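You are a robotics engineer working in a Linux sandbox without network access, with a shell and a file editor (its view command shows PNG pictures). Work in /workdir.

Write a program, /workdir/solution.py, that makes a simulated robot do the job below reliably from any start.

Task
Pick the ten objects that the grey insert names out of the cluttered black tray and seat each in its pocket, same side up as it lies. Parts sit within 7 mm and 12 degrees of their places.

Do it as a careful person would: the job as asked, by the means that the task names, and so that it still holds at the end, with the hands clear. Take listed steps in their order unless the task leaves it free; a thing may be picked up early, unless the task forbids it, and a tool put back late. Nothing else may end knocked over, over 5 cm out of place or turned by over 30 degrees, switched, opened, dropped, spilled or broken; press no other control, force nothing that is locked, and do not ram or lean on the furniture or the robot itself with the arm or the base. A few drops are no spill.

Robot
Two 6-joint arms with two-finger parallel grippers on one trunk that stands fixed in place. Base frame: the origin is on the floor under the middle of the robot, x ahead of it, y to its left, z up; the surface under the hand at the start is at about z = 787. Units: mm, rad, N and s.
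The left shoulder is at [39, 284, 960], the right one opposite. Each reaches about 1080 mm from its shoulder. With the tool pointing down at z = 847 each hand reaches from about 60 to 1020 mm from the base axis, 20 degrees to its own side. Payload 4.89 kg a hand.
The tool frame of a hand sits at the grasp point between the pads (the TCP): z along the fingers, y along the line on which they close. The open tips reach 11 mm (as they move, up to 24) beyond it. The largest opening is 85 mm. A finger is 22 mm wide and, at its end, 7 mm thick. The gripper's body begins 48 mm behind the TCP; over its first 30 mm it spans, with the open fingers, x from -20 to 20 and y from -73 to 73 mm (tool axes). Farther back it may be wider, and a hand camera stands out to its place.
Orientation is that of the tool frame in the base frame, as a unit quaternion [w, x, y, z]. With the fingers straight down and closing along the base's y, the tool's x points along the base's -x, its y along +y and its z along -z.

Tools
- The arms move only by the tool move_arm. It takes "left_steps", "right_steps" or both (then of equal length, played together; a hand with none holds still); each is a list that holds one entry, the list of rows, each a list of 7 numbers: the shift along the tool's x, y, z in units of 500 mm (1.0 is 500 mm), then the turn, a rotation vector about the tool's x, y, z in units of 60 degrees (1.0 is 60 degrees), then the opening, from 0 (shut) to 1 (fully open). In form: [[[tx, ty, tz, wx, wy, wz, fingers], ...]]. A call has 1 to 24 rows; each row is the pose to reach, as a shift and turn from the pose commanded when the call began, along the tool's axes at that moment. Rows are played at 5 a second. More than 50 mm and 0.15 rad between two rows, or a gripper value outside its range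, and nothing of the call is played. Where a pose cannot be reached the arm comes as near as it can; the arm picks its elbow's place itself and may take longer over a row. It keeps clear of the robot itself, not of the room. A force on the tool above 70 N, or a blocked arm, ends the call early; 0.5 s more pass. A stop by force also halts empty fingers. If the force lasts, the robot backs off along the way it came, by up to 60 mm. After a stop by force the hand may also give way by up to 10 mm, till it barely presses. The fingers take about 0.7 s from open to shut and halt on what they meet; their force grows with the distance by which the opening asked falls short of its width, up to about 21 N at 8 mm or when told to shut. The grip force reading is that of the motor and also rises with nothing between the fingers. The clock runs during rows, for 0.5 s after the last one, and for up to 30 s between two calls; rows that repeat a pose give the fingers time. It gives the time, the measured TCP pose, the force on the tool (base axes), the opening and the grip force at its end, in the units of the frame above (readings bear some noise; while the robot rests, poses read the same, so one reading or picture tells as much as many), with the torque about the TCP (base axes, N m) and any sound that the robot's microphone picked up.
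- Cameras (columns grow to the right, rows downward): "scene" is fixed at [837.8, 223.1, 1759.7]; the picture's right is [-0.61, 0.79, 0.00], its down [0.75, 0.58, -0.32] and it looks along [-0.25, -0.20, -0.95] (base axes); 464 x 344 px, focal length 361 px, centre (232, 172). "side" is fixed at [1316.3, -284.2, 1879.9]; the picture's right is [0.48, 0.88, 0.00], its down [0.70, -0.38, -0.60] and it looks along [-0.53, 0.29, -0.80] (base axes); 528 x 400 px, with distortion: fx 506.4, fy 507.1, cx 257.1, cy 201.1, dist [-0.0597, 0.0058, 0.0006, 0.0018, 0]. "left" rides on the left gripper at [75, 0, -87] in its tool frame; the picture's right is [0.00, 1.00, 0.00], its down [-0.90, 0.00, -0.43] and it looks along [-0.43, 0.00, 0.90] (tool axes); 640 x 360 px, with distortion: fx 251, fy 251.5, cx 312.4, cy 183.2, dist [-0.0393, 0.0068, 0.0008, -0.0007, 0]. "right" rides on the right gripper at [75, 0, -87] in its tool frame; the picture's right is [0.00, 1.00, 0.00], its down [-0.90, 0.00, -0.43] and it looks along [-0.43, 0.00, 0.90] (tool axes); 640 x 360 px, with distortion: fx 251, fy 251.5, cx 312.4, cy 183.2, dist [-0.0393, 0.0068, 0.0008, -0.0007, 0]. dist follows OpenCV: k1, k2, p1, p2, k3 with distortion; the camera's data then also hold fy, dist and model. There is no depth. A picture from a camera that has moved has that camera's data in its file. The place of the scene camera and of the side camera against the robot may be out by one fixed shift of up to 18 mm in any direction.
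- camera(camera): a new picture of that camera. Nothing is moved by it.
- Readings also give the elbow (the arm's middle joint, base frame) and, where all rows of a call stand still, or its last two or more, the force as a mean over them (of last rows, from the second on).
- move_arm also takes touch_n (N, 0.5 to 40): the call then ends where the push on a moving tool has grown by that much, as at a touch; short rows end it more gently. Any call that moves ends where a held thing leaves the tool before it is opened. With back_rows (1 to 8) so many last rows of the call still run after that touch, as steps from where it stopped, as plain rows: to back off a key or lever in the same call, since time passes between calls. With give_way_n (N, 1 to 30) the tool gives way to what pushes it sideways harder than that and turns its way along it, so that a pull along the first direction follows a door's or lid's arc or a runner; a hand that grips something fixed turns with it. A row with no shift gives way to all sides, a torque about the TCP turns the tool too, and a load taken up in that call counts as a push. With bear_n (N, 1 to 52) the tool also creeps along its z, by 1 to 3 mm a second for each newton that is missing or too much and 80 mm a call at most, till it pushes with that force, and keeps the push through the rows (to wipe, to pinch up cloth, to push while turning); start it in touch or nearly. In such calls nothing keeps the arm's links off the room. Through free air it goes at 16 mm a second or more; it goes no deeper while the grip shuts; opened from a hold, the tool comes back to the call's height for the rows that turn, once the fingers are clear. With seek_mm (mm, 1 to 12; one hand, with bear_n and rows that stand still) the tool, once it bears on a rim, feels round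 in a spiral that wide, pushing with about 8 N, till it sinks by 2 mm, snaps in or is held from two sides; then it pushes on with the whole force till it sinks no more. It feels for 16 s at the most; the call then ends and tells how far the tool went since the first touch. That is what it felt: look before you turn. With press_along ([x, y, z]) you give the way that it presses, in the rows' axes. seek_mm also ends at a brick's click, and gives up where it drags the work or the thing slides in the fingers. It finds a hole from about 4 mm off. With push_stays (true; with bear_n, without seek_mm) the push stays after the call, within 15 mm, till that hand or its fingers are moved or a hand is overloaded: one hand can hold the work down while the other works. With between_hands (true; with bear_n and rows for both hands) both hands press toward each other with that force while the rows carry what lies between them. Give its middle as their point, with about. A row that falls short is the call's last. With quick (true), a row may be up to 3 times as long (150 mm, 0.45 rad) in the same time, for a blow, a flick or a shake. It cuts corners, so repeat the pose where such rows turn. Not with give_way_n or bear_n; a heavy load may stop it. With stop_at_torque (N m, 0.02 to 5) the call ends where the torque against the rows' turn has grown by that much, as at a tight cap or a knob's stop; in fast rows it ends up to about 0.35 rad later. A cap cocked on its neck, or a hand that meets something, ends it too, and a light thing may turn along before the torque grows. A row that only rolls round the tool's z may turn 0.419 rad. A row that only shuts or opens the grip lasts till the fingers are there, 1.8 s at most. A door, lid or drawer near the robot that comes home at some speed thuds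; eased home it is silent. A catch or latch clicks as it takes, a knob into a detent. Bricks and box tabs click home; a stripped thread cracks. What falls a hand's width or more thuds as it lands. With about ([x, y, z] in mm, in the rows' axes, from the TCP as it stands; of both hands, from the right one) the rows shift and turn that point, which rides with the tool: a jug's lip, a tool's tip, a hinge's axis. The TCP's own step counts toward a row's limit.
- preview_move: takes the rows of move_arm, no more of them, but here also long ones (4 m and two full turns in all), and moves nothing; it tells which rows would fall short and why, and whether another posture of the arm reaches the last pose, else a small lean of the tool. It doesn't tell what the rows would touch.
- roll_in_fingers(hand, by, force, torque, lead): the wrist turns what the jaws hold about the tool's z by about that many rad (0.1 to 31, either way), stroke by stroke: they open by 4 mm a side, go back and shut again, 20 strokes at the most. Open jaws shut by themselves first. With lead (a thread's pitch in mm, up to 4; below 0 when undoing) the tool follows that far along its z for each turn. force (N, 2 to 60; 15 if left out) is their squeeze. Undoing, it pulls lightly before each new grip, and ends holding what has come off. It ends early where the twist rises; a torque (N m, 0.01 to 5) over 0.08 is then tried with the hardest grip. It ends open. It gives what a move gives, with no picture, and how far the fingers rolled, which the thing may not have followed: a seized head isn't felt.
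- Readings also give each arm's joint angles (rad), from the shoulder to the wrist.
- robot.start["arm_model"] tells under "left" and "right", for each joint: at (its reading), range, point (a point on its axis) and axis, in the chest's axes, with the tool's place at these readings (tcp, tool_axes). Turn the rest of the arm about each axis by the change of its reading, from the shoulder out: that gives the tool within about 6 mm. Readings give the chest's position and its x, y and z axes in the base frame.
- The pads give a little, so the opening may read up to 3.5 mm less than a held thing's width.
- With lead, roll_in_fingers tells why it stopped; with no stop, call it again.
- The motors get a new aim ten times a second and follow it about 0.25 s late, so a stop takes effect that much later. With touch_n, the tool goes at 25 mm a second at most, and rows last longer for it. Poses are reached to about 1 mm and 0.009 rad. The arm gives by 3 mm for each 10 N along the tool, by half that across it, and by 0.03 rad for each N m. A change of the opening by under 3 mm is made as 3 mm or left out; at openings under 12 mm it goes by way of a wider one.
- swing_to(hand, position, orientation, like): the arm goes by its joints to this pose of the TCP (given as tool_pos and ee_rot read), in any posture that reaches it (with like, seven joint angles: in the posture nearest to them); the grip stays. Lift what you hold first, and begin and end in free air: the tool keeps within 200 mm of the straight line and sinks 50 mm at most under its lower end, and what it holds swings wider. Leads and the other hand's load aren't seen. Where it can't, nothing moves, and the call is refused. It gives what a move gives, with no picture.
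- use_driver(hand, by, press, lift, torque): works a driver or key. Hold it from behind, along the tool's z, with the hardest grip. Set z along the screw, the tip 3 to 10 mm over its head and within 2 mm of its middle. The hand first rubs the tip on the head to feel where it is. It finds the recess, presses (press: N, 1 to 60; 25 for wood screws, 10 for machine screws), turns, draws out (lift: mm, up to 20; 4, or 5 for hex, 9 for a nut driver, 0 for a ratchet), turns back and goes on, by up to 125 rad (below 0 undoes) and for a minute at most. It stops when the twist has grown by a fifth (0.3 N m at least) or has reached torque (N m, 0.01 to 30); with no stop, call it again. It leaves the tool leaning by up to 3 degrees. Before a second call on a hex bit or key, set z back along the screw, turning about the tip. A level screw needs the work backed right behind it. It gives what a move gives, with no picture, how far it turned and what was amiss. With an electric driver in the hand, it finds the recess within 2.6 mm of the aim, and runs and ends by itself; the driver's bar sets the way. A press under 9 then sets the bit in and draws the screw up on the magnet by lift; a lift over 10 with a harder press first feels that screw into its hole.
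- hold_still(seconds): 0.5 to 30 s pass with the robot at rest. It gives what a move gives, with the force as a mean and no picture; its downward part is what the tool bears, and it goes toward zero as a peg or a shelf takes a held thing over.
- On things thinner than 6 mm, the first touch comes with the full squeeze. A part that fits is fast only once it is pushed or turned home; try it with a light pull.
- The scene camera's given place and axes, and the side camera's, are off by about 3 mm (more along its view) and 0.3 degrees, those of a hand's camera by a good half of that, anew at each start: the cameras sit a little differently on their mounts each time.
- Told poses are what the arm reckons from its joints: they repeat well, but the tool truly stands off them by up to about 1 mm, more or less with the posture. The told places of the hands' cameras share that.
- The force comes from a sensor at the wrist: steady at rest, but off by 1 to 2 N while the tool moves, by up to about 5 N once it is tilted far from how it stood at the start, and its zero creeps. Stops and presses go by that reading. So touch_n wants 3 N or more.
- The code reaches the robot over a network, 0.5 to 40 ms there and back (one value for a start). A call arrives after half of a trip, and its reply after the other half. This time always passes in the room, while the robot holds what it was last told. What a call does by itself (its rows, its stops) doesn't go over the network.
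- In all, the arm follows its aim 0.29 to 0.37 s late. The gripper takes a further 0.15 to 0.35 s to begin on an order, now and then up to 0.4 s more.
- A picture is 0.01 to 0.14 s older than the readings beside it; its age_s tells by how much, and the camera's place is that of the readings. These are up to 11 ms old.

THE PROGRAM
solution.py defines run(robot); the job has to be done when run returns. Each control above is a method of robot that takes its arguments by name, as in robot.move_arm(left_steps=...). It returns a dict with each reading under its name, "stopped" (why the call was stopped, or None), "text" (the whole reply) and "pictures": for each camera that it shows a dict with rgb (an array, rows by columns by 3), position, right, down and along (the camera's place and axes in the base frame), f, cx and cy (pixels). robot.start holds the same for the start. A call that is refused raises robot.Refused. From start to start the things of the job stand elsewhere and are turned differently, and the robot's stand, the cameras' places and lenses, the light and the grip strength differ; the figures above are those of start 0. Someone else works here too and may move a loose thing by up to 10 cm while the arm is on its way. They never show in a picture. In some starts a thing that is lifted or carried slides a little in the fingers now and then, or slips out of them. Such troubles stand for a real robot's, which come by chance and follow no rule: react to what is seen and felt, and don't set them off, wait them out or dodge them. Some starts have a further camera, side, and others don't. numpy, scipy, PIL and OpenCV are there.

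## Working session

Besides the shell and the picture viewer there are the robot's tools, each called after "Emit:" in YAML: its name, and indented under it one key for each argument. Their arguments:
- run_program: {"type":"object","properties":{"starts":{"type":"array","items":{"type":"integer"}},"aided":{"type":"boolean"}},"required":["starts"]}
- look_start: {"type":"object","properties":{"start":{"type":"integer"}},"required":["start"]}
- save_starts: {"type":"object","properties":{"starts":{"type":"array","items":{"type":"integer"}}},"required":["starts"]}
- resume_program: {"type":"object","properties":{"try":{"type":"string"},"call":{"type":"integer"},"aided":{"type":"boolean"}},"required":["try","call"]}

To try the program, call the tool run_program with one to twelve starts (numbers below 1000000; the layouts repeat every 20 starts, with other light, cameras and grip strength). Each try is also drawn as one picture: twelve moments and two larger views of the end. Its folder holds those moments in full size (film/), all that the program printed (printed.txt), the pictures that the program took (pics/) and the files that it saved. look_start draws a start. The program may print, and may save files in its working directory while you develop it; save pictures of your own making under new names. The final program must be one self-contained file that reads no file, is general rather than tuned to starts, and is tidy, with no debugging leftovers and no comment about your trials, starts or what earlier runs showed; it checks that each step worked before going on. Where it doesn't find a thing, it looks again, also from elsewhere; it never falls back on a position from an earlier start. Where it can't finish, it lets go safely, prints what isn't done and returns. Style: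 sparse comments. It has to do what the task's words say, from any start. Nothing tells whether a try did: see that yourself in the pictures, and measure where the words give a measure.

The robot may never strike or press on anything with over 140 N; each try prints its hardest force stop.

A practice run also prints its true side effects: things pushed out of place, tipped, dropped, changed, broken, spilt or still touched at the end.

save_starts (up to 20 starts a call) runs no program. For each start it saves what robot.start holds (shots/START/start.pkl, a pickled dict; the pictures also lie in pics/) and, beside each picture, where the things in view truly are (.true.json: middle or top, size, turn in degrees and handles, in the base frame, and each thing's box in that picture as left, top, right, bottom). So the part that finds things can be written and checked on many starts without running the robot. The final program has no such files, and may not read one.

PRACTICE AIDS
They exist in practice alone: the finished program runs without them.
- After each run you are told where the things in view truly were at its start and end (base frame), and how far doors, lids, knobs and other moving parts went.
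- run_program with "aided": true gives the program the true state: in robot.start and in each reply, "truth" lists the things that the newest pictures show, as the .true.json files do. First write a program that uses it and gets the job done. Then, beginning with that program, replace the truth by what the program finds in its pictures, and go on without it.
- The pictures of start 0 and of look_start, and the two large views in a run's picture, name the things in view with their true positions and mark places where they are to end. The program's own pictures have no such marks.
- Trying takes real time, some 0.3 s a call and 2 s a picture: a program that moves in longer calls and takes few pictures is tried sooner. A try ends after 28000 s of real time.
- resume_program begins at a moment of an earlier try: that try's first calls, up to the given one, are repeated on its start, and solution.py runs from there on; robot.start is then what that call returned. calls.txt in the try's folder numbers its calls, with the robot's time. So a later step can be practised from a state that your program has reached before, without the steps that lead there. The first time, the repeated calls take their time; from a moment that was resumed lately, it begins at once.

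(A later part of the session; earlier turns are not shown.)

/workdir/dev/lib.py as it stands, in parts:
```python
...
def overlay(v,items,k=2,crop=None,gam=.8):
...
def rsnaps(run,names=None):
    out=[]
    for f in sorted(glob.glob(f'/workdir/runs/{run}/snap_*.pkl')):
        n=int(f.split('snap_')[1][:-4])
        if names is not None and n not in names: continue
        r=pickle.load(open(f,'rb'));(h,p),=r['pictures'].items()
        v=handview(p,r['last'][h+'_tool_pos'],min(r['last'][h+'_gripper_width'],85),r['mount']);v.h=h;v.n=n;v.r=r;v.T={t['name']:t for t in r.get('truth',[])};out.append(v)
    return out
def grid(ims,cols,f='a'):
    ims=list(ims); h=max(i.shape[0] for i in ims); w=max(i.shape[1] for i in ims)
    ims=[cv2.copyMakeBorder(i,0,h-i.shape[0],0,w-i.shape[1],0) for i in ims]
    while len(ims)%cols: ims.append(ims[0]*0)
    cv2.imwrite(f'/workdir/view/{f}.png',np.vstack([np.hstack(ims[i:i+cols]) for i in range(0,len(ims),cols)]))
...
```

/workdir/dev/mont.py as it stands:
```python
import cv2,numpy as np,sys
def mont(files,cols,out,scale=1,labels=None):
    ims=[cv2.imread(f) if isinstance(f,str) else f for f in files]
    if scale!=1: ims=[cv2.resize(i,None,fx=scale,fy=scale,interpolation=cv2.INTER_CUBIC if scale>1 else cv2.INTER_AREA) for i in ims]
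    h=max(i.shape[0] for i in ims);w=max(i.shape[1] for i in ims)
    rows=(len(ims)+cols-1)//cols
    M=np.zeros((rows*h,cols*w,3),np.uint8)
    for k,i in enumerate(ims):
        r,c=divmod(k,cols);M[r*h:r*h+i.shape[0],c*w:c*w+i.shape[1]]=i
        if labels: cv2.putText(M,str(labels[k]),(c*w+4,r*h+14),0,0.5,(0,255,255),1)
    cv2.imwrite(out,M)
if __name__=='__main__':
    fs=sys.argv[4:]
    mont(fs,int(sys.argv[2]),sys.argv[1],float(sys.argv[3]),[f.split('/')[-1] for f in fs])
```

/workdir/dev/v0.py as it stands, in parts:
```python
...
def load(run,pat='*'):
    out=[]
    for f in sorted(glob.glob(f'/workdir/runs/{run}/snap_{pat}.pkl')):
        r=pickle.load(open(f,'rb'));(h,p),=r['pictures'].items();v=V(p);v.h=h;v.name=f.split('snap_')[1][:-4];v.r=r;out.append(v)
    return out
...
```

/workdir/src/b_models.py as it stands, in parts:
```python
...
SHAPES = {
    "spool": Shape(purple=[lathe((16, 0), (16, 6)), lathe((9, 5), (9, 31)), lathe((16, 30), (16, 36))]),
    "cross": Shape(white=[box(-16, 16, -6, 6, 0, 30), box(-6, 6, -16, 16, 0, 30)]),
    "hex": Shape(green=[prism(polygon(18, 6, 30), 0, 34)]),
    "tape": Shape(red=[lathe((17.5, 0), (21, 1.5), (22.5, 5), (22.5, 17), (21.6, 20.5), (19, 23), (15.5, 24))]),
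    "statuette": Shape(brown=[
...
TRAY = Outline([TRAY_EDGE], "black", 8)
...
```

```bash
cd /workdir; cat src/f_job.py; cat build.py dev/hooks.py dev/ed.py dev/lg.sh
```

```text
# ---------------------------------------------------------------- the job

# Far pockets first; in the tray, each part frees the ones after it.
ORDER = ("spool", "cross", "statuette", "hex", "step block", "stamp", "figure", "tape", PACK, "connector")
PLAINEST_FIRST = ("figure", PACK, "hex", "spool", "step block", "statuette", "connector", "tape", "cross", "stamp")
SEEN, SURE = 0.45, 0.7
MOST_MOVES = 600


def slack_for(name, slack):
    return (*slack[:5], 0.01) if name in ROUND else slack


def headings(name, attitude=np.eye(3)):
    return [turn(Z, heading) @ attitude for heading in range(0, SYMMETRY.get(name, 360), 15 if name in ROUND else 10)]


def facing_its_barcode(views, frame):
    """The card's outline fits either way round; the barcode tells which is right."""
    barcode = plane_grid(np.arange(-18, -2, 2), np.arange(10, 37, 3), 0).reshape(-1, 3) + CARD
    turned = frame @ pose(CARD, turn(Z, 180)) @ pose(-CARD)
    return min((frame, turned), key=lambda at: sum(
        sample(np.maximum(view.colour("blue"), view.blocked), view.project(apply(at, barcode)), outside=1).sum()
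        for view in views))


class Job:
    def __init__(self, robot):
        self.link = Link(robot)
        self.arms = [Arm(self.link, "left"), Arm(self.link, "right")]
        self.scene = Scene()
        self.seated = set()
        self.last_seen = {}
        self.spot = None
        self.failed_holds = {name: [] for name in ORDER}

    def use(self, arm):
        for other in self.arms:
            if other is not arm:
                other.park()
        return arm

    # ------------------------------------------------------------ finding things

    def look(self, target, distance, slant=0.0, arms=None):
        options = [(*arm.viewpoint(np.array(target), distance, slant), arm) for arm in arms or self.arms]
        cost, tool, arm = min(options, key=lambda option: option[0] + option[2].parked)
        if cost == np.inf:
            raise Setback("no hand can look there")
        self.use(arm).travel(tool, WIDEST)
        return arm.picture()

    def sweep(self):
        """Pictures from high over the whole table."""
        for y in (-300, 0, 300):
            for x in (500, 800):
                yield self.look((x, y, FLOOR_Z), 420)

    def find_furniture(self):
        views = []
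        for camera, picture in self.link.readings["pictures"].items():
            views.append(View(picture))
            if camera in ("left", "right"):
                tool = views[-1].camera @ inverse(CAMERA_MOUNT)
                views[-1].block([apply(tool, solid) for solid in finger_solids(WIDEST)], 10)
        for _ in range(2):
            insert, tray = find_insert(views), find_tray(views)
            if insert.support > 0.25:
                view = self.look(insert.frame[:3, 3], 380)
                insert = align(INSERT, [view], insert.frame, insert.frame, STANDING, 24)
            if insert.support > 0.6:
                self.scene.insert, self.scene.tray = insert.frame, tray.frame
                return
            views = list(self.sweep())
        raise Setback("the insert was not found")

    def front(self):
        """The x up to which the table is free of the tray and the insert."""
        return min(apply(frame, np.insert(edge, 2, 0, axis=1))[:, 0].min()
                   for frame, edge in ((self.scene.insert, INSERT_EDGE), (self.scene.tray, TRAY_EDGE))) - 30

    def calibrate(self, arm):
        for back, aside in ((130, 150), (170, 300), (90, 50)):
            position = (max(self.front() - back, 290), aside * arm.sign, 940)
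            self.use(arm).travel(pose(position, turn(Y, 25) @ DOWN), WIDEST)
            if arm.calibrate():
                return
        print(f"The {arm.side} camera could not be calibrated.")

    def survey(self):
        scene, views = self.scene, []
        for arm in reversed(self.arms):
            self.calibrate(arm)
            for along in (-110, 40):
                target = np.r_[scene.tray[:2, 3], INSERT_Z] + (along, 90 * arm.sign, 0)
                views.append(self.look(target, 330, arms=[arm]))
        scene.tray = align(TRAY, views, scene.tray, scene.tray, STANDING, 24).frame
        for name in PLAINEST_FIRST:
            fit = self.search(name, views, headings(name), lambda point: scene.beyond_tray_floor(point) < 40)
            if fit.support > SEEN:
                scene.parts[name] = fit.frame

    def search(self, name, views, attitudes, within, slack=STANDING, guesses=()):
        """The best fit of a part to the views, from the guesses and from wherever its colour shows."""
        scene, shape, others = self.scene, SHAPES[name], self.scene.others(name)

        def candidates():
            yield guesses
            for view in views:
                ignored = view.covered(others)
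                for pocket in POCKETS.values():
                    rim = np.insert(pocket.outline + pocket.centre, 2, 0, axis=1)
                    cv2.fillPoly(ignored, [view.project(apply(scene.insert, rim)).round().astype(np.int32)], 1)
                distinct = []
                for _, frame in propose(view, shape, attitudes, partial(scene.stand, shape), ignored, within)[:150]:
                    if len(distinct) < 6 and all(max(misfit(name, frame, known)) > 20 for known in distinct):
                        distinct.append(frame)
                yield distinct

        best = Fit(None, 0.0)
        for frames in candidates():
            fits = [fit_shape(shape, views, frame, slack_for(name, slack), 8, others) for frame in frames]
            best = max([best] + fits, key=lambda fit: fit.support)
            if best.support > SURE:
                break
        if name == PACK and best.support > 0:
            best = best._replace(frame=facing_its_barcode(views, best.frame))
        return best

    def examine(self, name, point, guesses=()):
        """Look for a part near a point from two sides, however it may lie. Notes its pose if it is there."""
        views = [self.look(point, 260, slant) for slant in (-16, 16)]
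        fit = self.search(name, views, headings(name), lambda at: np.linalg.norm(at - point) < 170, LOOSE, guesses)
        if fit.support > SEEN:
            self.scene.parts[name] = fit.frame
        return fit.support > SEEN

    def locate(self, name):
        self.scene.parts.pop(name, None)
        if name in self.last_seen and self.examine(name, self.last_seen[name]):
            return
        for view in self.sweep():
            fit = self.search(name, [view], headings(name), lambda point: True)
            if fit.support > SEEN and self.examine(name, middle(name, fit.frame), [fit.frame]):
                return
        raise Setback("it was not found")

    def lose_sight_of(self, name, point):
        self.scene.parts.pop(name, None)
        self.last_seen[name] = np.r_[point[:2], INSERT_Z]

    def refind(self, name, view):
        """Update a part's pose from a close look. Returns whether it still lies where it was thought to."""
        before = self.scene.parts[name]
        upright = angle(before[:3, 2], Z) < 3
        fit = fit_shape(SHAPES[name], [view], before, slack_for(name, STANDING) if upright else STANDING, 8,
                        self.scene.others(name))
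        if fit.support < SEEN:
            self.lose_sight_of(name, middle(name, before))
            return False
        self.scene.parts[name] = fit.frame
        return max(misfit(name, fit.frame, before)) < 5

    def in_hand(self, name, arm, view, held):
        """The held part's pose in the tool frame, as the hand's camera shows it."""
        pads = arm.tool_in(view) @ pose((0, 0, tip_length(arm.width) - 8))
        best = Fit(arm.tool_in(view) @ held, 0.3)
        for slid, pitch in ((0, 0), (7, 0), (3, 15), (3, -15), (3, 30), (3, -30)):
            guess = pads @ pose(slid * Z, turn(Y, pitch)) @ inverse(pads) @ arm.tool_in(view) @ held
            fit = fit_shape(SHAPES[name], [view], guess, (3, 0.4, 3, 1.2, 3, 1.2), 14, pivot=pads)
            best = max(best, fit, key=lambda option: option.support)
            if best.support > SURE:
                break
        return inverse(arm.tool_in(view)) @ best.frame

    def refit_insert(self, view, hidden_by):
        scene = self.scene
        fit = align(INSERT, [view], scene.insert, scene.insert, STANDING, 8, hidden_by)
        if fit.support < 0.55:
            rough = find_insert([view, View(self.link.picture("scene"))]).frame
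            fit = align(INSERT, [view], rough, rough, STANDING, 24, hidden_by[-1:])
            if fit.support < 0.5:
                raise Setback("the insert is out of sight")
        change, scene.insert = fit.frame @ inverse(scene.insert), fit.frame
        for name in self.seated:
            scene.parts[name] = change @ scene.parts[name]
        return change

    def bare_spot(self, radius):
        """A place on the table, in reach of both hands, where nothing lies."""
        x = np.clip(self.front() - 110, 340, 480)
        view = self.look((x, 0, TABLE_Z), 330)
        _, saturation, value = view.hsv
        disc = np.insert(np.vstack([polygon(r, 60) for r in np.arange(0, radius, 6)]), 2, 0, axis=1)
        spots = plane_grid(x + np.arange(-40, 41, 20), np.arange(-200, 201, 25), TABLE_Z).reshape(-1, 3)
        for spot in sorted(spots, key=lambda at: np.hypot(at[0] - x, at[1])):
            pixels = view.project(spot + disc)
            shades = sample(value, pixels)
            if (sample(saturation, pixels).max() < 0.25 and 0.45 * np.median(shades) < shades.min()
                    and shades.max() < 1.8 * np.median(shades)):
                return spot
        return None

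    def is_seated(self, name):
        distance, degrees = misfit(name, self.scene.parts[name], self.scene.place(name))
        return distance < 5.5 and degrees < 7

    def check(self, name, views, expected):
        """See where a part that was set down has come to rest."""
        fit = fit_shape(SHAPES[name], views, expected, slack_for(name, (5, 5, 1, 1.5, 1.5, 5)), 8,
                        self.scene.others(name))
        self.scene.parts[name] = fit.frame
        if fit.support < SEEN or max(misfit(name, fit.frame, expected)) > 5:
            self.lose_sight_of(name, middle(name, expected))
            self.examine(name, self.last_seen[name], [expected, fit.frame])
        self.seated.discard(name)
        if name in self.scene.parts and self.is_seated(name):
            self.seated.add(name)

    # ------------------------------------------------------------ moving a part

    def plan(self, name):
        """A plan that takes the part to its pocket, or first to the table if that is much easier."""
        scene, frame = self.scene, self.scene.parts[name]
        planner = (PackPlanner if name == PACK else Planner)(scene, name, self.failed_holds[name])

        def by_turn(goals):
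            return [(0.6 * np.linalg.norm(rotvec(goal @ inverse(frame))), goal) for goal in goals]

        best = planner.plan(frame, by_turn(scene.places(name)), self.arms, 12)
        if (best is None or best.cost > 3.5) and planner.sidestep(frame) is not None:
            if self.spot is None:
                self.spot = self.bare_spot(85)
            if self.spot is not None:
                stop = pose(self.spot, scene.insert[:3, :3])
                onward = planner.plan(stop, [(0, scene.place(name))], self.arms, 12)
                stops = [stop @ pose(rotation=turn(Z, heading)) for heading in range(0, 360, 30)]
                if onward:
                    limit = best.cost - onward.cost - 1 if best else 12
                    best = planner.plan(frame, by_turn(stops), self.arms, limit) or best
        if best is None:
            raise Setback("there is no room to take it")
        return best

    def approach(self, name):
        """Bring a hand over the part, and make sure that it is still there."""
        for _ in range(4):
            if name not in self.scene.parts:
                self.locate(name)
            plan, frame = self.plan(name), self.scene.parts[name]
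            arm = self.use(plan.arm)
            arm.travel(arm.raised(shifted(frame @ plan.hold, 70 * Z), arm.TRAVEL_Z), plan.opening)
            if self.refind(name, arm.picture()):
                return plan
        raise Setback("it is not where it seemed to be")

    def grasp(self, name, plan):
        """Close the fingers on the part. Returns its pose in the tool frame."""
        arm, frame = plan.arm, self.scene.parts[name]
        tool = frame @ plan.hold
        arm.feel(arm.raised(tool, arm.tool[2, 3] - 10), tool, force=5)
        if arm.tool[2, 3] - tool[2, 3] < 0.5 * plan.grip.depth + 1:
            arm.set_opening(0)
            if abs(arm.width - plan.grip.width) < 2.5 + 0.1 * plan.grip.width:
                held = inverse(arm.tool) @ frame
                held[1, 3] = inverse(plan.hold)[1, 3]
                return pose(held[:3, 3], plan.hold[:3, :3].T)
            arm.set_opening(plan.opening)
        self.failed_holds[name].append(plan.hold)
        self.lose_sight_of(name, middle(name, frame))
        raise Setback("the fingers did not get round it")

    def lower(self, name, arm, held, goal):
        """Lower the held part until it rests at the goal, feeling round for a pocket's opening."""
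        short = Planner(self.scene, name).release(goal, inverse(held), arm.width)[0]
        tool = goal @ inverse(held)
        rim = self.scene.ground(middle(name, goal)) - lowest(name, goal)
        arm.move(shifted(tool, (rim + 14) * Z), step=25)
        for nudge in [np.zeros(3)] + [side * 2.2 * axis for axis in (X, Y) for side in (1, -1)]:
            above = shifted(tool, nudge + (rim + 4) * Z)
            arm.feel(above, shifted(tool, nudge + (short - 1.5) * Z))
            if arm.tool[2, 3] - tool[2, 3] < max(rim - 8, short + 1.5, 5):
                return True
            arm.move(above)
        return False

    def deliver(self, name, plan, held):
        arm, goal = plan.arm, plan.goal
        for _ in range(3):
            arm.travel(shifted(goal @ inverse(held), carry_lift(name, goal)))
            if arm.width < 0.5 * plan.grip.width:
                raise Setback("it slipped out of the fingers")
            view = arm.picture()
            held = self.in_hand(name, arm, view, held)
            if self.scene.beyond_insert(goal[:3, 3]) < 0:
                hidden_by = self.scene.others(name) + [(SHAPES[name], arm.tool_in(view) @ held)]
                goal = self.refit_insert(view, hidden_by) @ goal
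            if self.lower(name, arm, held, goal):
                return goal
        raise Setback("it does not go in")

    def let_go(self, arm):
        arm.set_opening(arm.width + 10)
        arm.move(shifted(arm.tool, 25 * Z), arm.raised(shifted(arm.tool, 80 * Z), arm.TRAVEL_Z), step=25, pause=2)

    def transfer(self, name):
        plan = self.approach(name)
        arm, frame = plan.arm, self.scene.parts[name]
        held = self.grasp(name, plan)
        freed = shifted(arm.tool, plan.sidestep + 2 * Z)
        lifted = shifted(freed, carry_lift(name, frame))
        try:
            if plan.sidestep.any():
                arm.move(shifted(arm.tool, 2 * Z), freed, step=6)
            arm.move(lifted, step=18)
            goal = self.deliver(name, plan, held)
        except Setback:
            arm.set_opening(0)
            if arm.width > 3:
                arm.travel(lifted)
                arm.feel(freed)
                self.let_go(arm)
            self.lose_sight_of(name, arm.tool[:3, 3])
            raise
        self.let_go(arm)
        self.failed_holds[name].clear()
        self.check(name, [arm.picture()], goal)

    # ------------------------------------------------------------ the hook pack

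    def pinch(self, plan):
        arm, tool = plan.arm, self.scene.parts[PACK] @ plan.hold
        self.lose_sight_of(PACK, self.scene.parts[PACK][:3, 3])
        arm.feel(tool @ PackPlanner.BACK, tool, force=5)
        if np.linalg.norm(arm.tool[:3, 3] - tool[:3, 3]) > 8:
            arm.move(arm.tool @ PackPlanner.BACK, step=10)
            raise Setback("the fingers did not get round the card")
        arm.set_opening(0)
        drawn = shifted(arm.tool, 10 * Z + plan.sidestep)
        arm.move(drawn, step=6)
        arm.move(shifted(drawn, 130 * Z), step=18)
        if not 0.4 < arm.width < 4:
            raise Setback("the card is not in the fingers")

    def transfer_pack(self):
        plan = self.approach(PACK)
        arm, goal = plan.arm, plan.goal
        self.pinch(plan)
        held = inverse(PackPlanner.SWUNG @ plan.hold)
        arm.travel(shifted(goal @ PackPlanner.DIPPED @ inverse(held), 100 * Z))
        if self.scene.beyond_insert(goal[:3, 3]) < 0:
            view = arm.picture()
            goal = self.refit_insert(view, self.scene.others(PACK) + [(SHAPES[PACK], arm.tool_in(view) @ held)]) @ goal
        dipped = goal @ PackPlanner.DIPPED @ inverse(held)
        arm.move(shifted(dipped, 30 * Z), step=25)
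        arm.feel(shifted(dipped, 2 * Z), force=3)
        arm.set_opening(plan.opening)
        arm.feel(goal @ plan.hold)
        arm.move(arm.tool @ PackPlanner.BACK, step=10)
        self.check(PACK, [self.look(middle(PACK, goal), 230, arms=[arm])], goal)

    # ------------------------------------------------------------ all of them

    def seat(self, name):
        for _ in range(4):
            if name in self.seated or self.link.moves > MOST_MOVES:
                return
            try:
                self.transfer_pack() if name == PACK else self.transfer(name)
            except Setback as setback:
                print(f"{name}: {setback}")

    def work(self):
        self.find_furniture()
        self.survey()
        for _ in range(3):
            for name in ORDER:
                self.seat(name)


def run(robot):
    job = Job(robot)
    try:
        job.work()
    except Setback as setback:
        print(f"Stopped: {setback}")
    for arm in job.arms:
        try:
            arm.park()
        except Setback as setback:
            print(f"Parking: {setback}")
    missing = [name for name in ORDER if name not in job.seated]
    print("Not seated: " + ", ".join(missing) if missing else "All ten parts are seated.")
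import sys,glob,argparse
p=argparse.ArgumentParser(); p.add_argument('--final',action='store_true'); p.add_argument('--resume'); p.add_argument('--extra'); p.add_argument('--calls',default=330); p.add_argument('--clock',default=800)
a=p.parse_args()
s=''.join(open(f).read() for f in sorted(glob.glob('/workdir/src/*.py')))
if not a.final:
    s+=f"\n_MAXCALLS={a.calls}\n_MAXCLOCK={a.clock}\n_RESUME={open(a.resume,'rb').read().hex() if a.resume else ''!r}\n"
    s+="import builtins as _b\n_LF=[]\ndef print(*a,**k):\n    if not _LF: _LF.append(open('log.txt','w'))\n    _b.print(*a,file=_LF[0],flush=True)\n    if a and not str(a[0]).startswith(('   #','FIT','OUT','SEARCH','PLAN','CAL','===')): _b.print(*a)\n"
    s+=open('/workdir/dev/hooks.py').read()
    if a.extra: s+=open(a.extra).read()
compile(s,'solution.py','exec'); open('/workdir/solution.py','w').write(s); print(len(s.split('\n')),'lines')


# ======== development hooks
import pickle as _pk, time as _time, traceback as _tb, sys as _sys
np.set_printoptions(suppress=True, linewidth=200, precision=1)
_N={'spool':'spool','cross':'cross block','hex':'hex prism','tape':'round tape measure','statuette':'printed statuette','step block':'printed step block','figure':'toy figure','connector':'pipe connector','stamp':'self-inking stamp','hook pack':'wall hook pack'}
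class _Stop(BaseException): pass
class _D: calls=0; t0=_time.time(); truth={}; job=None; c0=None
def _d(A,B): return np.r_[A[:3,3]-B[:3,3],np.degrees(rotvec(A@inverse(B)))]
def _p(A): return np.r_[A[:3,3],np.degrees(rotvec(A))] if A is not None else None
def _t(n):
    t=_D.truth.get(_N[n]); return '' if not t else f" TRUE {t['centre']} yaw {t['yaw']} tilt {t['tilt']} z {t['foot_top_z']}"
def _state():
    j=_D.job
    return dict(insert=j.scene.insert,tray=j.scene.tray,parts=dict(j.scene.parts),seated=set(j.seated),last_seen=dict(j.last_seen),spot=j.spot,mounts=[a.mount for a in j.arms],openings=[a.opening for a in j.arms])
def _wrap(cls,name):
    def deco(f):
        old=getattr(cls,name); setattr(cls,name,lambda self,*a,**k:f(old,self,*a,**k))
    return deco
@_wrap(Link,'move')
def _(old,self,**k):
    if _D.c0 is None: _D.c0=self.readings['clock']
    if _D.calls>_MAXCALLS or self.readings['clock']-_D.c0>_MAXCLOCK: raise _Stop()
    r=old(self,**k); _D.calls+=1; R=self.readings; h='left' if 'left_steps' in k else 'right'
    f=_sys._getframe(); names=[]
    while f: names.append(f.f_code.co_name); f=f.f_back
    names=[n for n in names if n not in('_','<lambda>','play','move')][:2]
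    extra=[l[:150] for l in R['text'].split('\n') if not l.startswith(('left_','right_','chest','clock','stopped in row')) and l.strip() and 'joints allow' not in l]
    print(f"   #{_D.calls} {R['clock']:.0f}s {h[0]} {'<'.join(names)} n{len(k[h+'_steps'][0])} {R[h+'_tool_pos']} w{R[h+'_gripper_width']} g{R[h+'_grip_force']} F{R[h+'_wrist_force']}",(r or '').replace('the force on the tool changed by as much as was asked','TOUCH')[:110],*extra)
    return r
def _picture(self,camera):
    r=self.robot.camera(camera=camera); _D.calls+=1
    _D.truth={t['name']:t for t in r.get('truth',[])}
    _D.last=r
    return r['pictures'][camera]
Link.picture=_picture
@_wrap(Arm,'picture')
def _(old,self):
    v=old(self); v.n=_D.calls; r=dict(_D.last); r['last']={k:x for k,x in self.link.readings.items() if k!='pictures'}; r['mount']=self.mount; r['state']=_state()
    _pk.dump(r,open(f'snap_{_D.calls:03d}.pkl','wb')); return v
@_wrap(Arm,'calibrate')
def _(old,self):
    r=old(self); print('CAL',self.side,r,_d(self.mount,CAMERA_MOUNT)); return r
_LOG=[]
_fit_shape,_align=fit_shape,align
def fit_shape(shape,views,guess,*a,**k):
    f=_fit_shape(shape,views,guess,*a,**k); who=_sys._getframe(1).f_code.co_name; n=[n for n in SHAPES if SHAPES[n] is shape][0]
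    if who not in('search','<listcomp>'):
        print(f"FIT {who} {n} v{[getattr(v,'n',0) for v in views]} s{f.support:.2f} at {middle(n,f.frame)} {_p(f.frame)[3:]} d{_d(f.frame,guess)}{_t(n)}"); _LOG.append((who,n,[getattr(v,'n',0) for v in views],guess,f.frame,f.support))
    return f
def align(model,views,guess,*a,**k):
    f=_align(model,views,guess,*a,**k)
    if isinstance(model,Outline): print('OUT',{id(INSERT):'insert',id(TRAY):'tray',id(FINGERS):'fingers'}.get(id(model)),f's{f.support:.2f}',_p(f.frame))
    return f
@_wrap(Job,'search')
def _(old,self,n,views,*a,**k):
    t=_time.process_time(); f=old(self,n,views,*a,**k)
    print(f"SEARCH {n} v{[getattr(v,'n',0) for v in views]} s{f.support:.2f} {_p(f.frame)} {_time.process_time()-t:.1f}s{_t(n)}")
    if f.frame is not None: _LOG.append(('search',n,[getattr(v,'n',0) for v in views],f.frame,f.frame,f.support))
    return f
@_wrap(Job,'plan')
def _(old,self,n):
    p=old(self,n); l,h=p.arm.lean_and_heading(self.scene.parts[n]@p.hold)
    print(f"PLAN {n} cost {p.cost:.1f} {p.arm.side} grip{p.grip.centre} tilt {np.degrees(np.linalg.norm(l)):.0f} yaw {np.degrees(h):.0f} op {p.opening} side {p.sidestep} goal {_p(p.goal)}"); return p
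@_wrap(Job,'seat')
def _(old,self,n):
    if n not in self.seated:
        print(f'=== {n} call {_D.calls} real {_time.time()-_D.t0:.0f}s'); _pk.dump(_state(),open(f'state_{_D.calls:03d}.pkl','wb'))
        old(self,n); print('===',n,'SEATED' if n in self.seated else 'NOT SEATED')
@_wrap(Job,'__init__')
def _(old,self,robot):
    old(self,robot); _D.job=self
    if _RESUME:
        s=_pk.loads(bytes.fromhex(_RESUME)); sc=self.scene; sc.insert,sc.tray,sc.parts=s['insert'],s['tray'],s['parts']; self.seated,self.last_seen,self.spot=s['seated'],s['last_seen'],s['spot']
        for a,m,o in zip(self.arms,s['mounts'],s['openings']): a.mount,a.opening=m,o
        self.find_furniture=self.survey=lambda:None
        if 'left_tool_pos' not in robot.start: self.link.readings=robot.hold_still(seconds=0.5)
_run=run
def run(robot):
    try: (_CUSTOM if '_CUSTOM' in globals() else _run)(robot)
    except _Stop: print('BUDGET')
    except Exception: _tb.print_exc(file=_sys.stdout)
    _pk.dump(_LOG,open('fits.pkl','wb')); print(f'real {_time.time()-_D.t0:.0f}s calls {_D.calls}')
def sub(f,a,b):
    f='/workdir/'+f; s=open(f).read(); assert s.count(a)==1,(f,a,s.count(a)); open(f,'w').write(s.replace(a,b))
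def between(f,a,b,new):
    f='/workdir/'+f; s=open(f).read(); i=s.index(a); j=s.index(b,i) if b else len(s); open(f,'w').write(s[:i]+new+s[j:])
#!/bin/bash
# usage: lg.sh run from-regex nlines [grep-v]
awk "/$2/{f=1} f" /workdir/runs/$1/log.txt | sed -E 's/stopped in row ([0-9]+) \([a-z]+ hand\): TOUCH.*/TOUCH@\1/; s/\.0([],])/\1/g; s/ +/ /g; s/\[ /[/g' | grep -vE "${4:-NOTHING}" | uniq | head -${3:-60} | cut -c1-210
```

```bash
cd /workdir; cat dev/lib.py dev/p1.py dev/truth.py dev/x3.py; ls runs shots | head -80
```

```text
import pickle,glob,time,sys,os
for _f in sorted(glob.glob('/workdir/src/[a-f]_*.py')): exec(compile(open(_f).read(),_f,'exec'))
from mont import mont
from truth import truth
np.set_printoptions(suppress=True,linewidth=200,precision=2)
N={'spool':'spool','cross':'cross block','hex':'hex prism','tape':'round tape measure','statuette':'printed statuette','step block':'printed step block','figure':'toy figure','connector':'pipe connector','stamp':'self-inking stamp','hook pack':'wall hook pack'}
def tpose(n,t):
    F=pose([*t['centre'][:2],t['foot_top_z'][0]],turn(Z,t['yaw']+(90 if n!='stamp' else -90)))
    if n=='stamp': F=F@pose([1.5,0,1])
    if n=='hook pack': F=F@pose(-CARD*[1,1,0])
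    return F
def handview(pic,pos,width,mount=CAMERA_MOUNT):
    tool=pose(pos,View.told_pose(pic)[:3,:3]@CAMERA_MOUNT[:3,:3].T)
    v=View(pic,tool@mount); v.tool=tool
    v.block([apply(tool,s) for s in finger_solids(round(width))],4); return v
def snaps(run,pat,mounts={}):
    out=[]
    for f in sorted(glob.glob(f'/workdir/runs/{run}/snap_{pat}.pkl')):
        r=pickle.load(open(f,'rb'));(h,p),=r['pictures'].items()
        if 'last' in r: pos,w=r['last'][h+'_tool_pos'],r['last'][h+'_gripper_width']
        else: pos,w=(View.told_pose(p)@inverse(CAMERA_MOUNT))[:3,3],85
        v=handview(p,pos,w,mounts.get(h,CAMERA_MOUNT));v.h=h;v.name=f.split('snap_')[1][:-4];v.r=r;out.append(v)
    return out
def overlay(v,items,k=2,crop=None,gam=.8):
    im=cv2.resize((255*(v.rgb[:,:,::-1]/255)**gam).astype(np.uint8),None,fx=k,fy=k,interpolation=cv2.INTER_CUBIC)
    cs=cv2.findContours(cv2.resize(v.blocked,None,fx=k,fy=k,interpolation=0),1,1)[0]; cv2.polylines(im,cs,True,(90,90,0))
    for m,F in items:
        e,o,r=m.contour(v,F)
        for u,rr in zip(v.project(apply(F,e.point)),r):
            if abs(u).max()<2000: cv2.circle(im,tuple((((u+.5)*k-.5)*16).astype(int).tolist()),12,(255,255,0) if rr else (255,0,255),-1,cv2.LINE_AA,4)
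    if crop:
        m,F=items[0]; c=np.clip(v.project(apply(F,m.middle)).astype(int),crop,np.array(v.size[::-1])-crop)
        im=im[(c[1]-crop)*k:(c[1]+crop)*k,(c[0]-crop)*k:(c[0]+crop)*k]
    return im
def diff(A,B): return np.r_[A[:3,3]-B[:3,3],np.degrees(rotvec(A@inverse(B)))].round(1)
def rsnaps(run,names=None):
    out=[]
    for f in sorted(glob.glob(f'/workdir/runs/{run}/snap_*.pkl')):
        n=int(f.split('snap_')[1][:-4])
        if names is not None and n not in names: continue
        r=pickle.load(open(f,'rb'));(h,p),=r['pictures'].items()
        v=handview(p,r['last'][h+'_tool_pos'],min(r['last'][h+'_gripper_width'],85),r['mount']);v.h=h;v.n=n;v.r=r;v.T={t['name']:t for t in r.get('truth',[])};out.append(v)
    return out
def grid(ims,cols,f='a'):
    ims=list(ims); h=max(i.shape[0] for i in ims); w=max(i.shape[1] for i in ims)
    ims=[cv2.copyMakeBorder(i,0,h-i.shape[0],0,w-i.shape[1],0) for i in ims]
    while len(ims)%cols: ims.append(ims[0]*0)
    cv2.imwrite(f'/workdir/view/{f}.png',np.vstack([np.hstack(ims[i:i+cols]) for i in range(0,len(ims),cols)]))
class _R: start={}
def mkjob(st):
    j=Job(_R); sc=j.scene; sc.insert,sc.tray,sc.parts=st['insert'],st['tray'],dict(st['parts']); j.seated=set(st['seated']); return j
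from lib import *
class R: start={}
def mk(s):
    T=truth(s); T3=truth(3); job=Job(R); sc=job.scene; c=np.array(T['kit insert']['centre'][:2]+[819.]); sc.insert=pose(c); sc.tray=pose(c+[29,-384,43])
    sc.parts={n:shifted(tpose(n,T3[N[n]]),c-[690,170,819]) for n in SHAPES}
    job.bare_spot=lambda r: np.array([np.clip(job.front()-110,340,480),0,TABLE_Z])
    return job
def show(job,n):
    sc=job.scene
    for k in range(4):
        t=time.time(); F=sc.parts[n]
        try: p=job.plan(n)
        except Setback as e: print(n,e,round(time.time()-t,1)); break
        tl=F@p.hold; l,h=p.arm.lean_and_heading(tl); l2,h2=p.arm.lean_and_heading(p.goal@p.hold); st=sc.beyond_insert(p.goal[:3,3])>0
        print(f'{n:11s} {p.cost:.1f} {p.arm.side:5s} grip{[g is p.grip for g in GRIPS[n]].index(True)} tilt {np.degrees(np.linalg.norm(l)):.0f}>{np.degrees(np.linalg.norm(l2)):.0f} yaw {np.degrees(h):.0f}>{np.degrees(h2):.0f} op {p.opening} side {p.sidestep[:2].round()} gnd {sc.above_ground(apply(tl,finger_points(p.opening))):.1f} {time.time()-t:.1f}s',f'STAGE up {p.goal[2,:3].round(1)}' if st else '')
        sc.parts[n]=p.goal
        if not st: break
    sc.parts[n]=sc.place(n)
if __name__=='__main__':
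  for s in map(int,sys.argv[1:]):
    job=mk(s); print('--',s,job.scene.insert[:2,3])
    for n in ORDER: show(job,n)
import json,glob
def truth(s):
    T={}
    for f in sorted(glob.glob(f'/workdir/shots/{s}/pics/*.true.json')):
        for t in json.load(open(f))['things']:
            T[t['name']+(str(t['centre']) if t['name']=='square peg' else '')]=t
    if 'kit insert' not in T:
        c=T['toy figure']['centre']; T['kit insert']={'centre':[c[0]+102,c[1]+390,809],'yaw':-90}
    return T
def _CUSTOM(robot):
    job=Job(robot); arm=job.arms[0]; sc=job.scene
    def pic(n):
        v=arm.picture(); print('   #PIC',v.n,_t(n), _D.truth.get('stamp grip')); return v
    T=pose((815,172,826+tip_length(60)),DOWN)
    arm.travel(shifted(T,90*Z),72); arm.feel(T); arm.set_opening(0); pic('stamp')
    arm.move(shifted(T,2*Z))
    for d in (16,-16):
        arm.move(shifted(T,(d,0,2)),step=1,touch_n=3); pic('stamp')
        arm.move(shifted(T,2*Z),step=4)
    arm.move(T); job.let_go(arm)
    z=835+tip_length(0)
    for a,b,yaw in (((742,357),(785,357),90),):
        R=turn(Z,yaw)@DOWN
        arm.travel(pose((*a,z+90),R),0)
        arm.feel(pose((*a,z+20),R),pose((*a,z),R),pose((*b,z),R),force=4)
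        pic(PACK)
runs:
002_start3
003_start3
004_start3
005_start3
006_start3
007_start1
008_start9
009_start9
010_start9
011_start9
012_start9
013_start9
014_start22
014_start24
014_start25

shots:
0
1
10
11
12
13
14
15
16
17
18
19
2
3
4
5
6
7
8
9
```

```bash
cd /workdir; ls runs/014_start25 | head -30; ls runs/014_start25/film; cat dev/bench.py dev/bench_make.py dev/t2.py dev/t8.py
```

```text
calls.txt
film
film.png
fits.pkl
log.txt
pics
printed.txt
snap_003.pkl
snap_006.pkl
snap_008.pkl
snap_010.pkl
snap_013.pkl
snap_015.pkl
snap_017.pkl
snap_019.pkl
snap_024.pkl
snap_029.pkl
snap_031.pkl
snap_036.pkl
snap_041.pkl
snap_043.pkl
snap_045.pkl
snap_050.pkl
snap_055.pkl
snap_057.pkl
snap_062.pkl
snap_067.pkl
snap_069.pkl
snap_074.pkl
snap_079.pkl
00_0s.png
01_23s.png
02_61s.png
03_79s.png
04_95s.png
05_123s.png
06_148s.png
07_191s.png
08_231s.png
09_276s.png
10_344s.png
11_387s.png
from lib import *
P={}
cases=sum((pickle.load(open(f,'rb')) for f in sorted(glob.glob('b[0-9].pkl'))),[])
def ev(tag,verbose=True):
    V={}; R=[]
    for kind,run,n,vs,guess,o,tr,who in cases:
        if run not in V: V={run:{v.n:v for v in rsnaps(run)}}
        f=fit_shape(SHAPES[n],[V[run][k] for k in vs],guess,slack_for(n,STANDING) if kind=='T' else LOOSE,8,[(SHAPES[k],x) for k,x in o.items()],ground=818*(who=="check" and guess[2,3]>800))
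        R.append((kind,n,who,f.support,np.linalg.norm((middle(n,f.frame)-middle(n,tr))[:2]) if kind=='T' else 0,angle(f.frame[:3,2],Z),0,0))
    print('==',tag); m=[]
    for n in SHAPES:
        t=np.array([r[3:] for r in R if r[0]=='T' and r[1]==n]); f=np.array([r[3:] for r in R if r[0]=='F' and r[1]==n]+[(0,)*5]); b=f[f[:,0].argmax()]
        m.append((t[:,0].min()-b[0],np.median(t[:,0])-b[0],t[:,1].mean()))
        if verbose: print(f'{n:11s} true min {t[:,0].min():.2f} med {np.median(t[:,0]):.2f} err {t[:,1].mean():.1f}/{t[:,1].max():.1f} | false {b[0]:.2f} upright {(f[:,0]*(f[:,2]<12)).max():.2f}')
    print('   ',np.mean(m,0),flush=True)
if __name__=='__main__':
    for a in sys.argv[1:]:
        P.update(eval(a)); ev(a)
from lib import *
def tipped(name):
    ups=[Z]+([-Z] if name in ("spool","hex","cross") else [])
    n=len(ups)
    for up in SHAPES[name].rests:
        if all(angle(turn(Z,h)@up,k)>18 for k in ups for h in range(0,360,SYMMETRY.get(name,360))): ups.append(up)
    return ups[n:]
cases=[]
for run in sys.argv[2:]:
    V={v.n:v for v in rsnaps(run)}; st17=pickle.load(open(f'../runs/{run}/state_017.pkl','rb'))
    sv=[8,10,15,17]; T={}
    for k in sv: T.update(V[k].T)
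    parts={n:tpose(n,T[N[n]]) for n in SHAPES}
    for n in SHAPES: cases.append(('T',run,n,sv,parts[n],{k:f for k,f in parts.items() if k!=n},parts[n],'survey'))
    cnt={}
    for who,n,vs,guess,frame,s in pickle.load(open(f'../runs/{run}/fits.pkl','rb')):
        t=V[vs[-1]].T.get(N[n]); cnt[who,n]=cnt.get((who,n),0)+1
        if who in('refind','check') and t and (t['tilt']<3 or n=='stamp') and cnt[who,n]<3 and misfit(n,frame,tpose(n,t))[0]<8:
            o={k:tpose(k,V[vs[-1]].T[N[k]]) for k in SHAPES if k!=n and N[k] in V[vs[-1]].T}
            cases.append(('T',run,n,vs,shifted(tpose(n,t),(1,1,0)),o,tpose(n,t),who))
    job=mkjob(st17); sc=job.scene; sc.parts=parts; allp=[(SHAPES[k],f) for k,f in parts.items()]
    for n in SHAPES:
        t=time.time()
        for kind,att in (('up',headings(n)),('tip',[turn(Z,h)@swing(u,Z) for u in tipped(n)[:3] for h in range(0,360,20)])):
            for k in (10,15):
                v=V[k]; ign=v.covered(allp); d=[]
                for _,f in propose(v,SHAPES[n],att,partial(sc.stand,SHAPES[n]),ign,lambda p:sc.beyond_tray_floor(p)<40)[:150]:
                    if len(d)<5 and all(max(misfit(n,f,g))>20 for g in d): d.append(f)
                vs=[k,k-2 if k==10 else k+2]
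                fs=sorted([fit_shape(SHAPES[n],[V[j] for j in vs],f,LOOSE,8,allp) for f in d],key=lambda f:-f.support)
                for f in fs[:2]:
                    if f.support>.3: cases.append(('F',run,n,vs,f.frame,parts,None,kind))
        print(run,n,len(cases),round(time.time()-t),flush=True)
pickle.dump(cases,open(sys.argv[1],'wb'))
from lib import *
def tipped(name):
    ups=[Z]+([-Z] if name in ("spool","hex","cross") else [])
    n=len(ups)
    for up in SHAPES[name].rests:
        if all(angle(turn(Z,h)@up,k)>18 for k in ups for h in range(0,360,SYMMETRY.get(name,360))): ups.append(up)
    return ups[n:]
for n in SHAPES: print(n,SHAPES[n].inner.mean(0).round(),[u.round(2).tolist() for u in tipped(n)])
from lib import *
R={n:([],[]) for n in SHAPES}
for run in sys.argv[1:]:
    for v in rsnaps(run,range(0,170)):
        st=v.r['state']
        if st['insert'] is None or v.r['last'][v.h+'_grip_force']>3: continue
        job=mkjob(st); sc=job.scene
        if sc.beyond_insert(v.tool[:3,3])>30: continue
        sc.parts={n:tpose(n,v.T[N[n]]) for n in SHAPES if N[n] in v.T}
        for n in SHAPES:
            pl=sc.place(n); u=v.project(pl[:3,3])
            if not(60<u[0]<580 and 30<u[1]<260) or v.blocked[int(u[1]),int(u[0])]: continue
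            there=n in sc.parts and misfit(n,sc.parts[n],pl)[0]<12
            f=fit_shape(SHAPES[n],[v],pl,slack_for(n,(5,5,1,1.5,1.5,5)),8,sc.others(n),ground=818)
            R[n][int(there)].append((f.support,*misfit(n,f.frame,sc.parts[n] if there else pl)))
for n in R:
    e,t=(np.array(sorted(x)) for x in R[n])
    print(n,'EMPTY top',e[-3:].round(2).tolist() if len(e) else '', '\n    FULL sup',np.percentile(t[:,0],[0,20,50]) if len(t) else '', 'mm',np.percentile(t[:,1],[50,90,100]) if len(t) else '','deg',np.percentile(t[:,2],[50,90,100]) if len(t) else '')
```

View /workdir/start0/pics/000_scene.png

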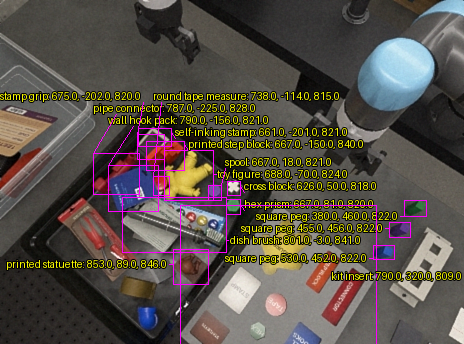

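```bash
cd /workdir/dev; cat > w1.py <<'E'
from lib import *
V=rsnaps('014_start25',[8,10,15,17])
st=pickle.load(open('../runs/014_start25/state_017.pkl','rb'))
grid([overlay(v,[(TRAY,st['tray'])]+[(SHAPES[n],f) for n,f in st['parts'].items()],k=1) for v in V],2)
E
python w1.py
```

```text
(no output)
```

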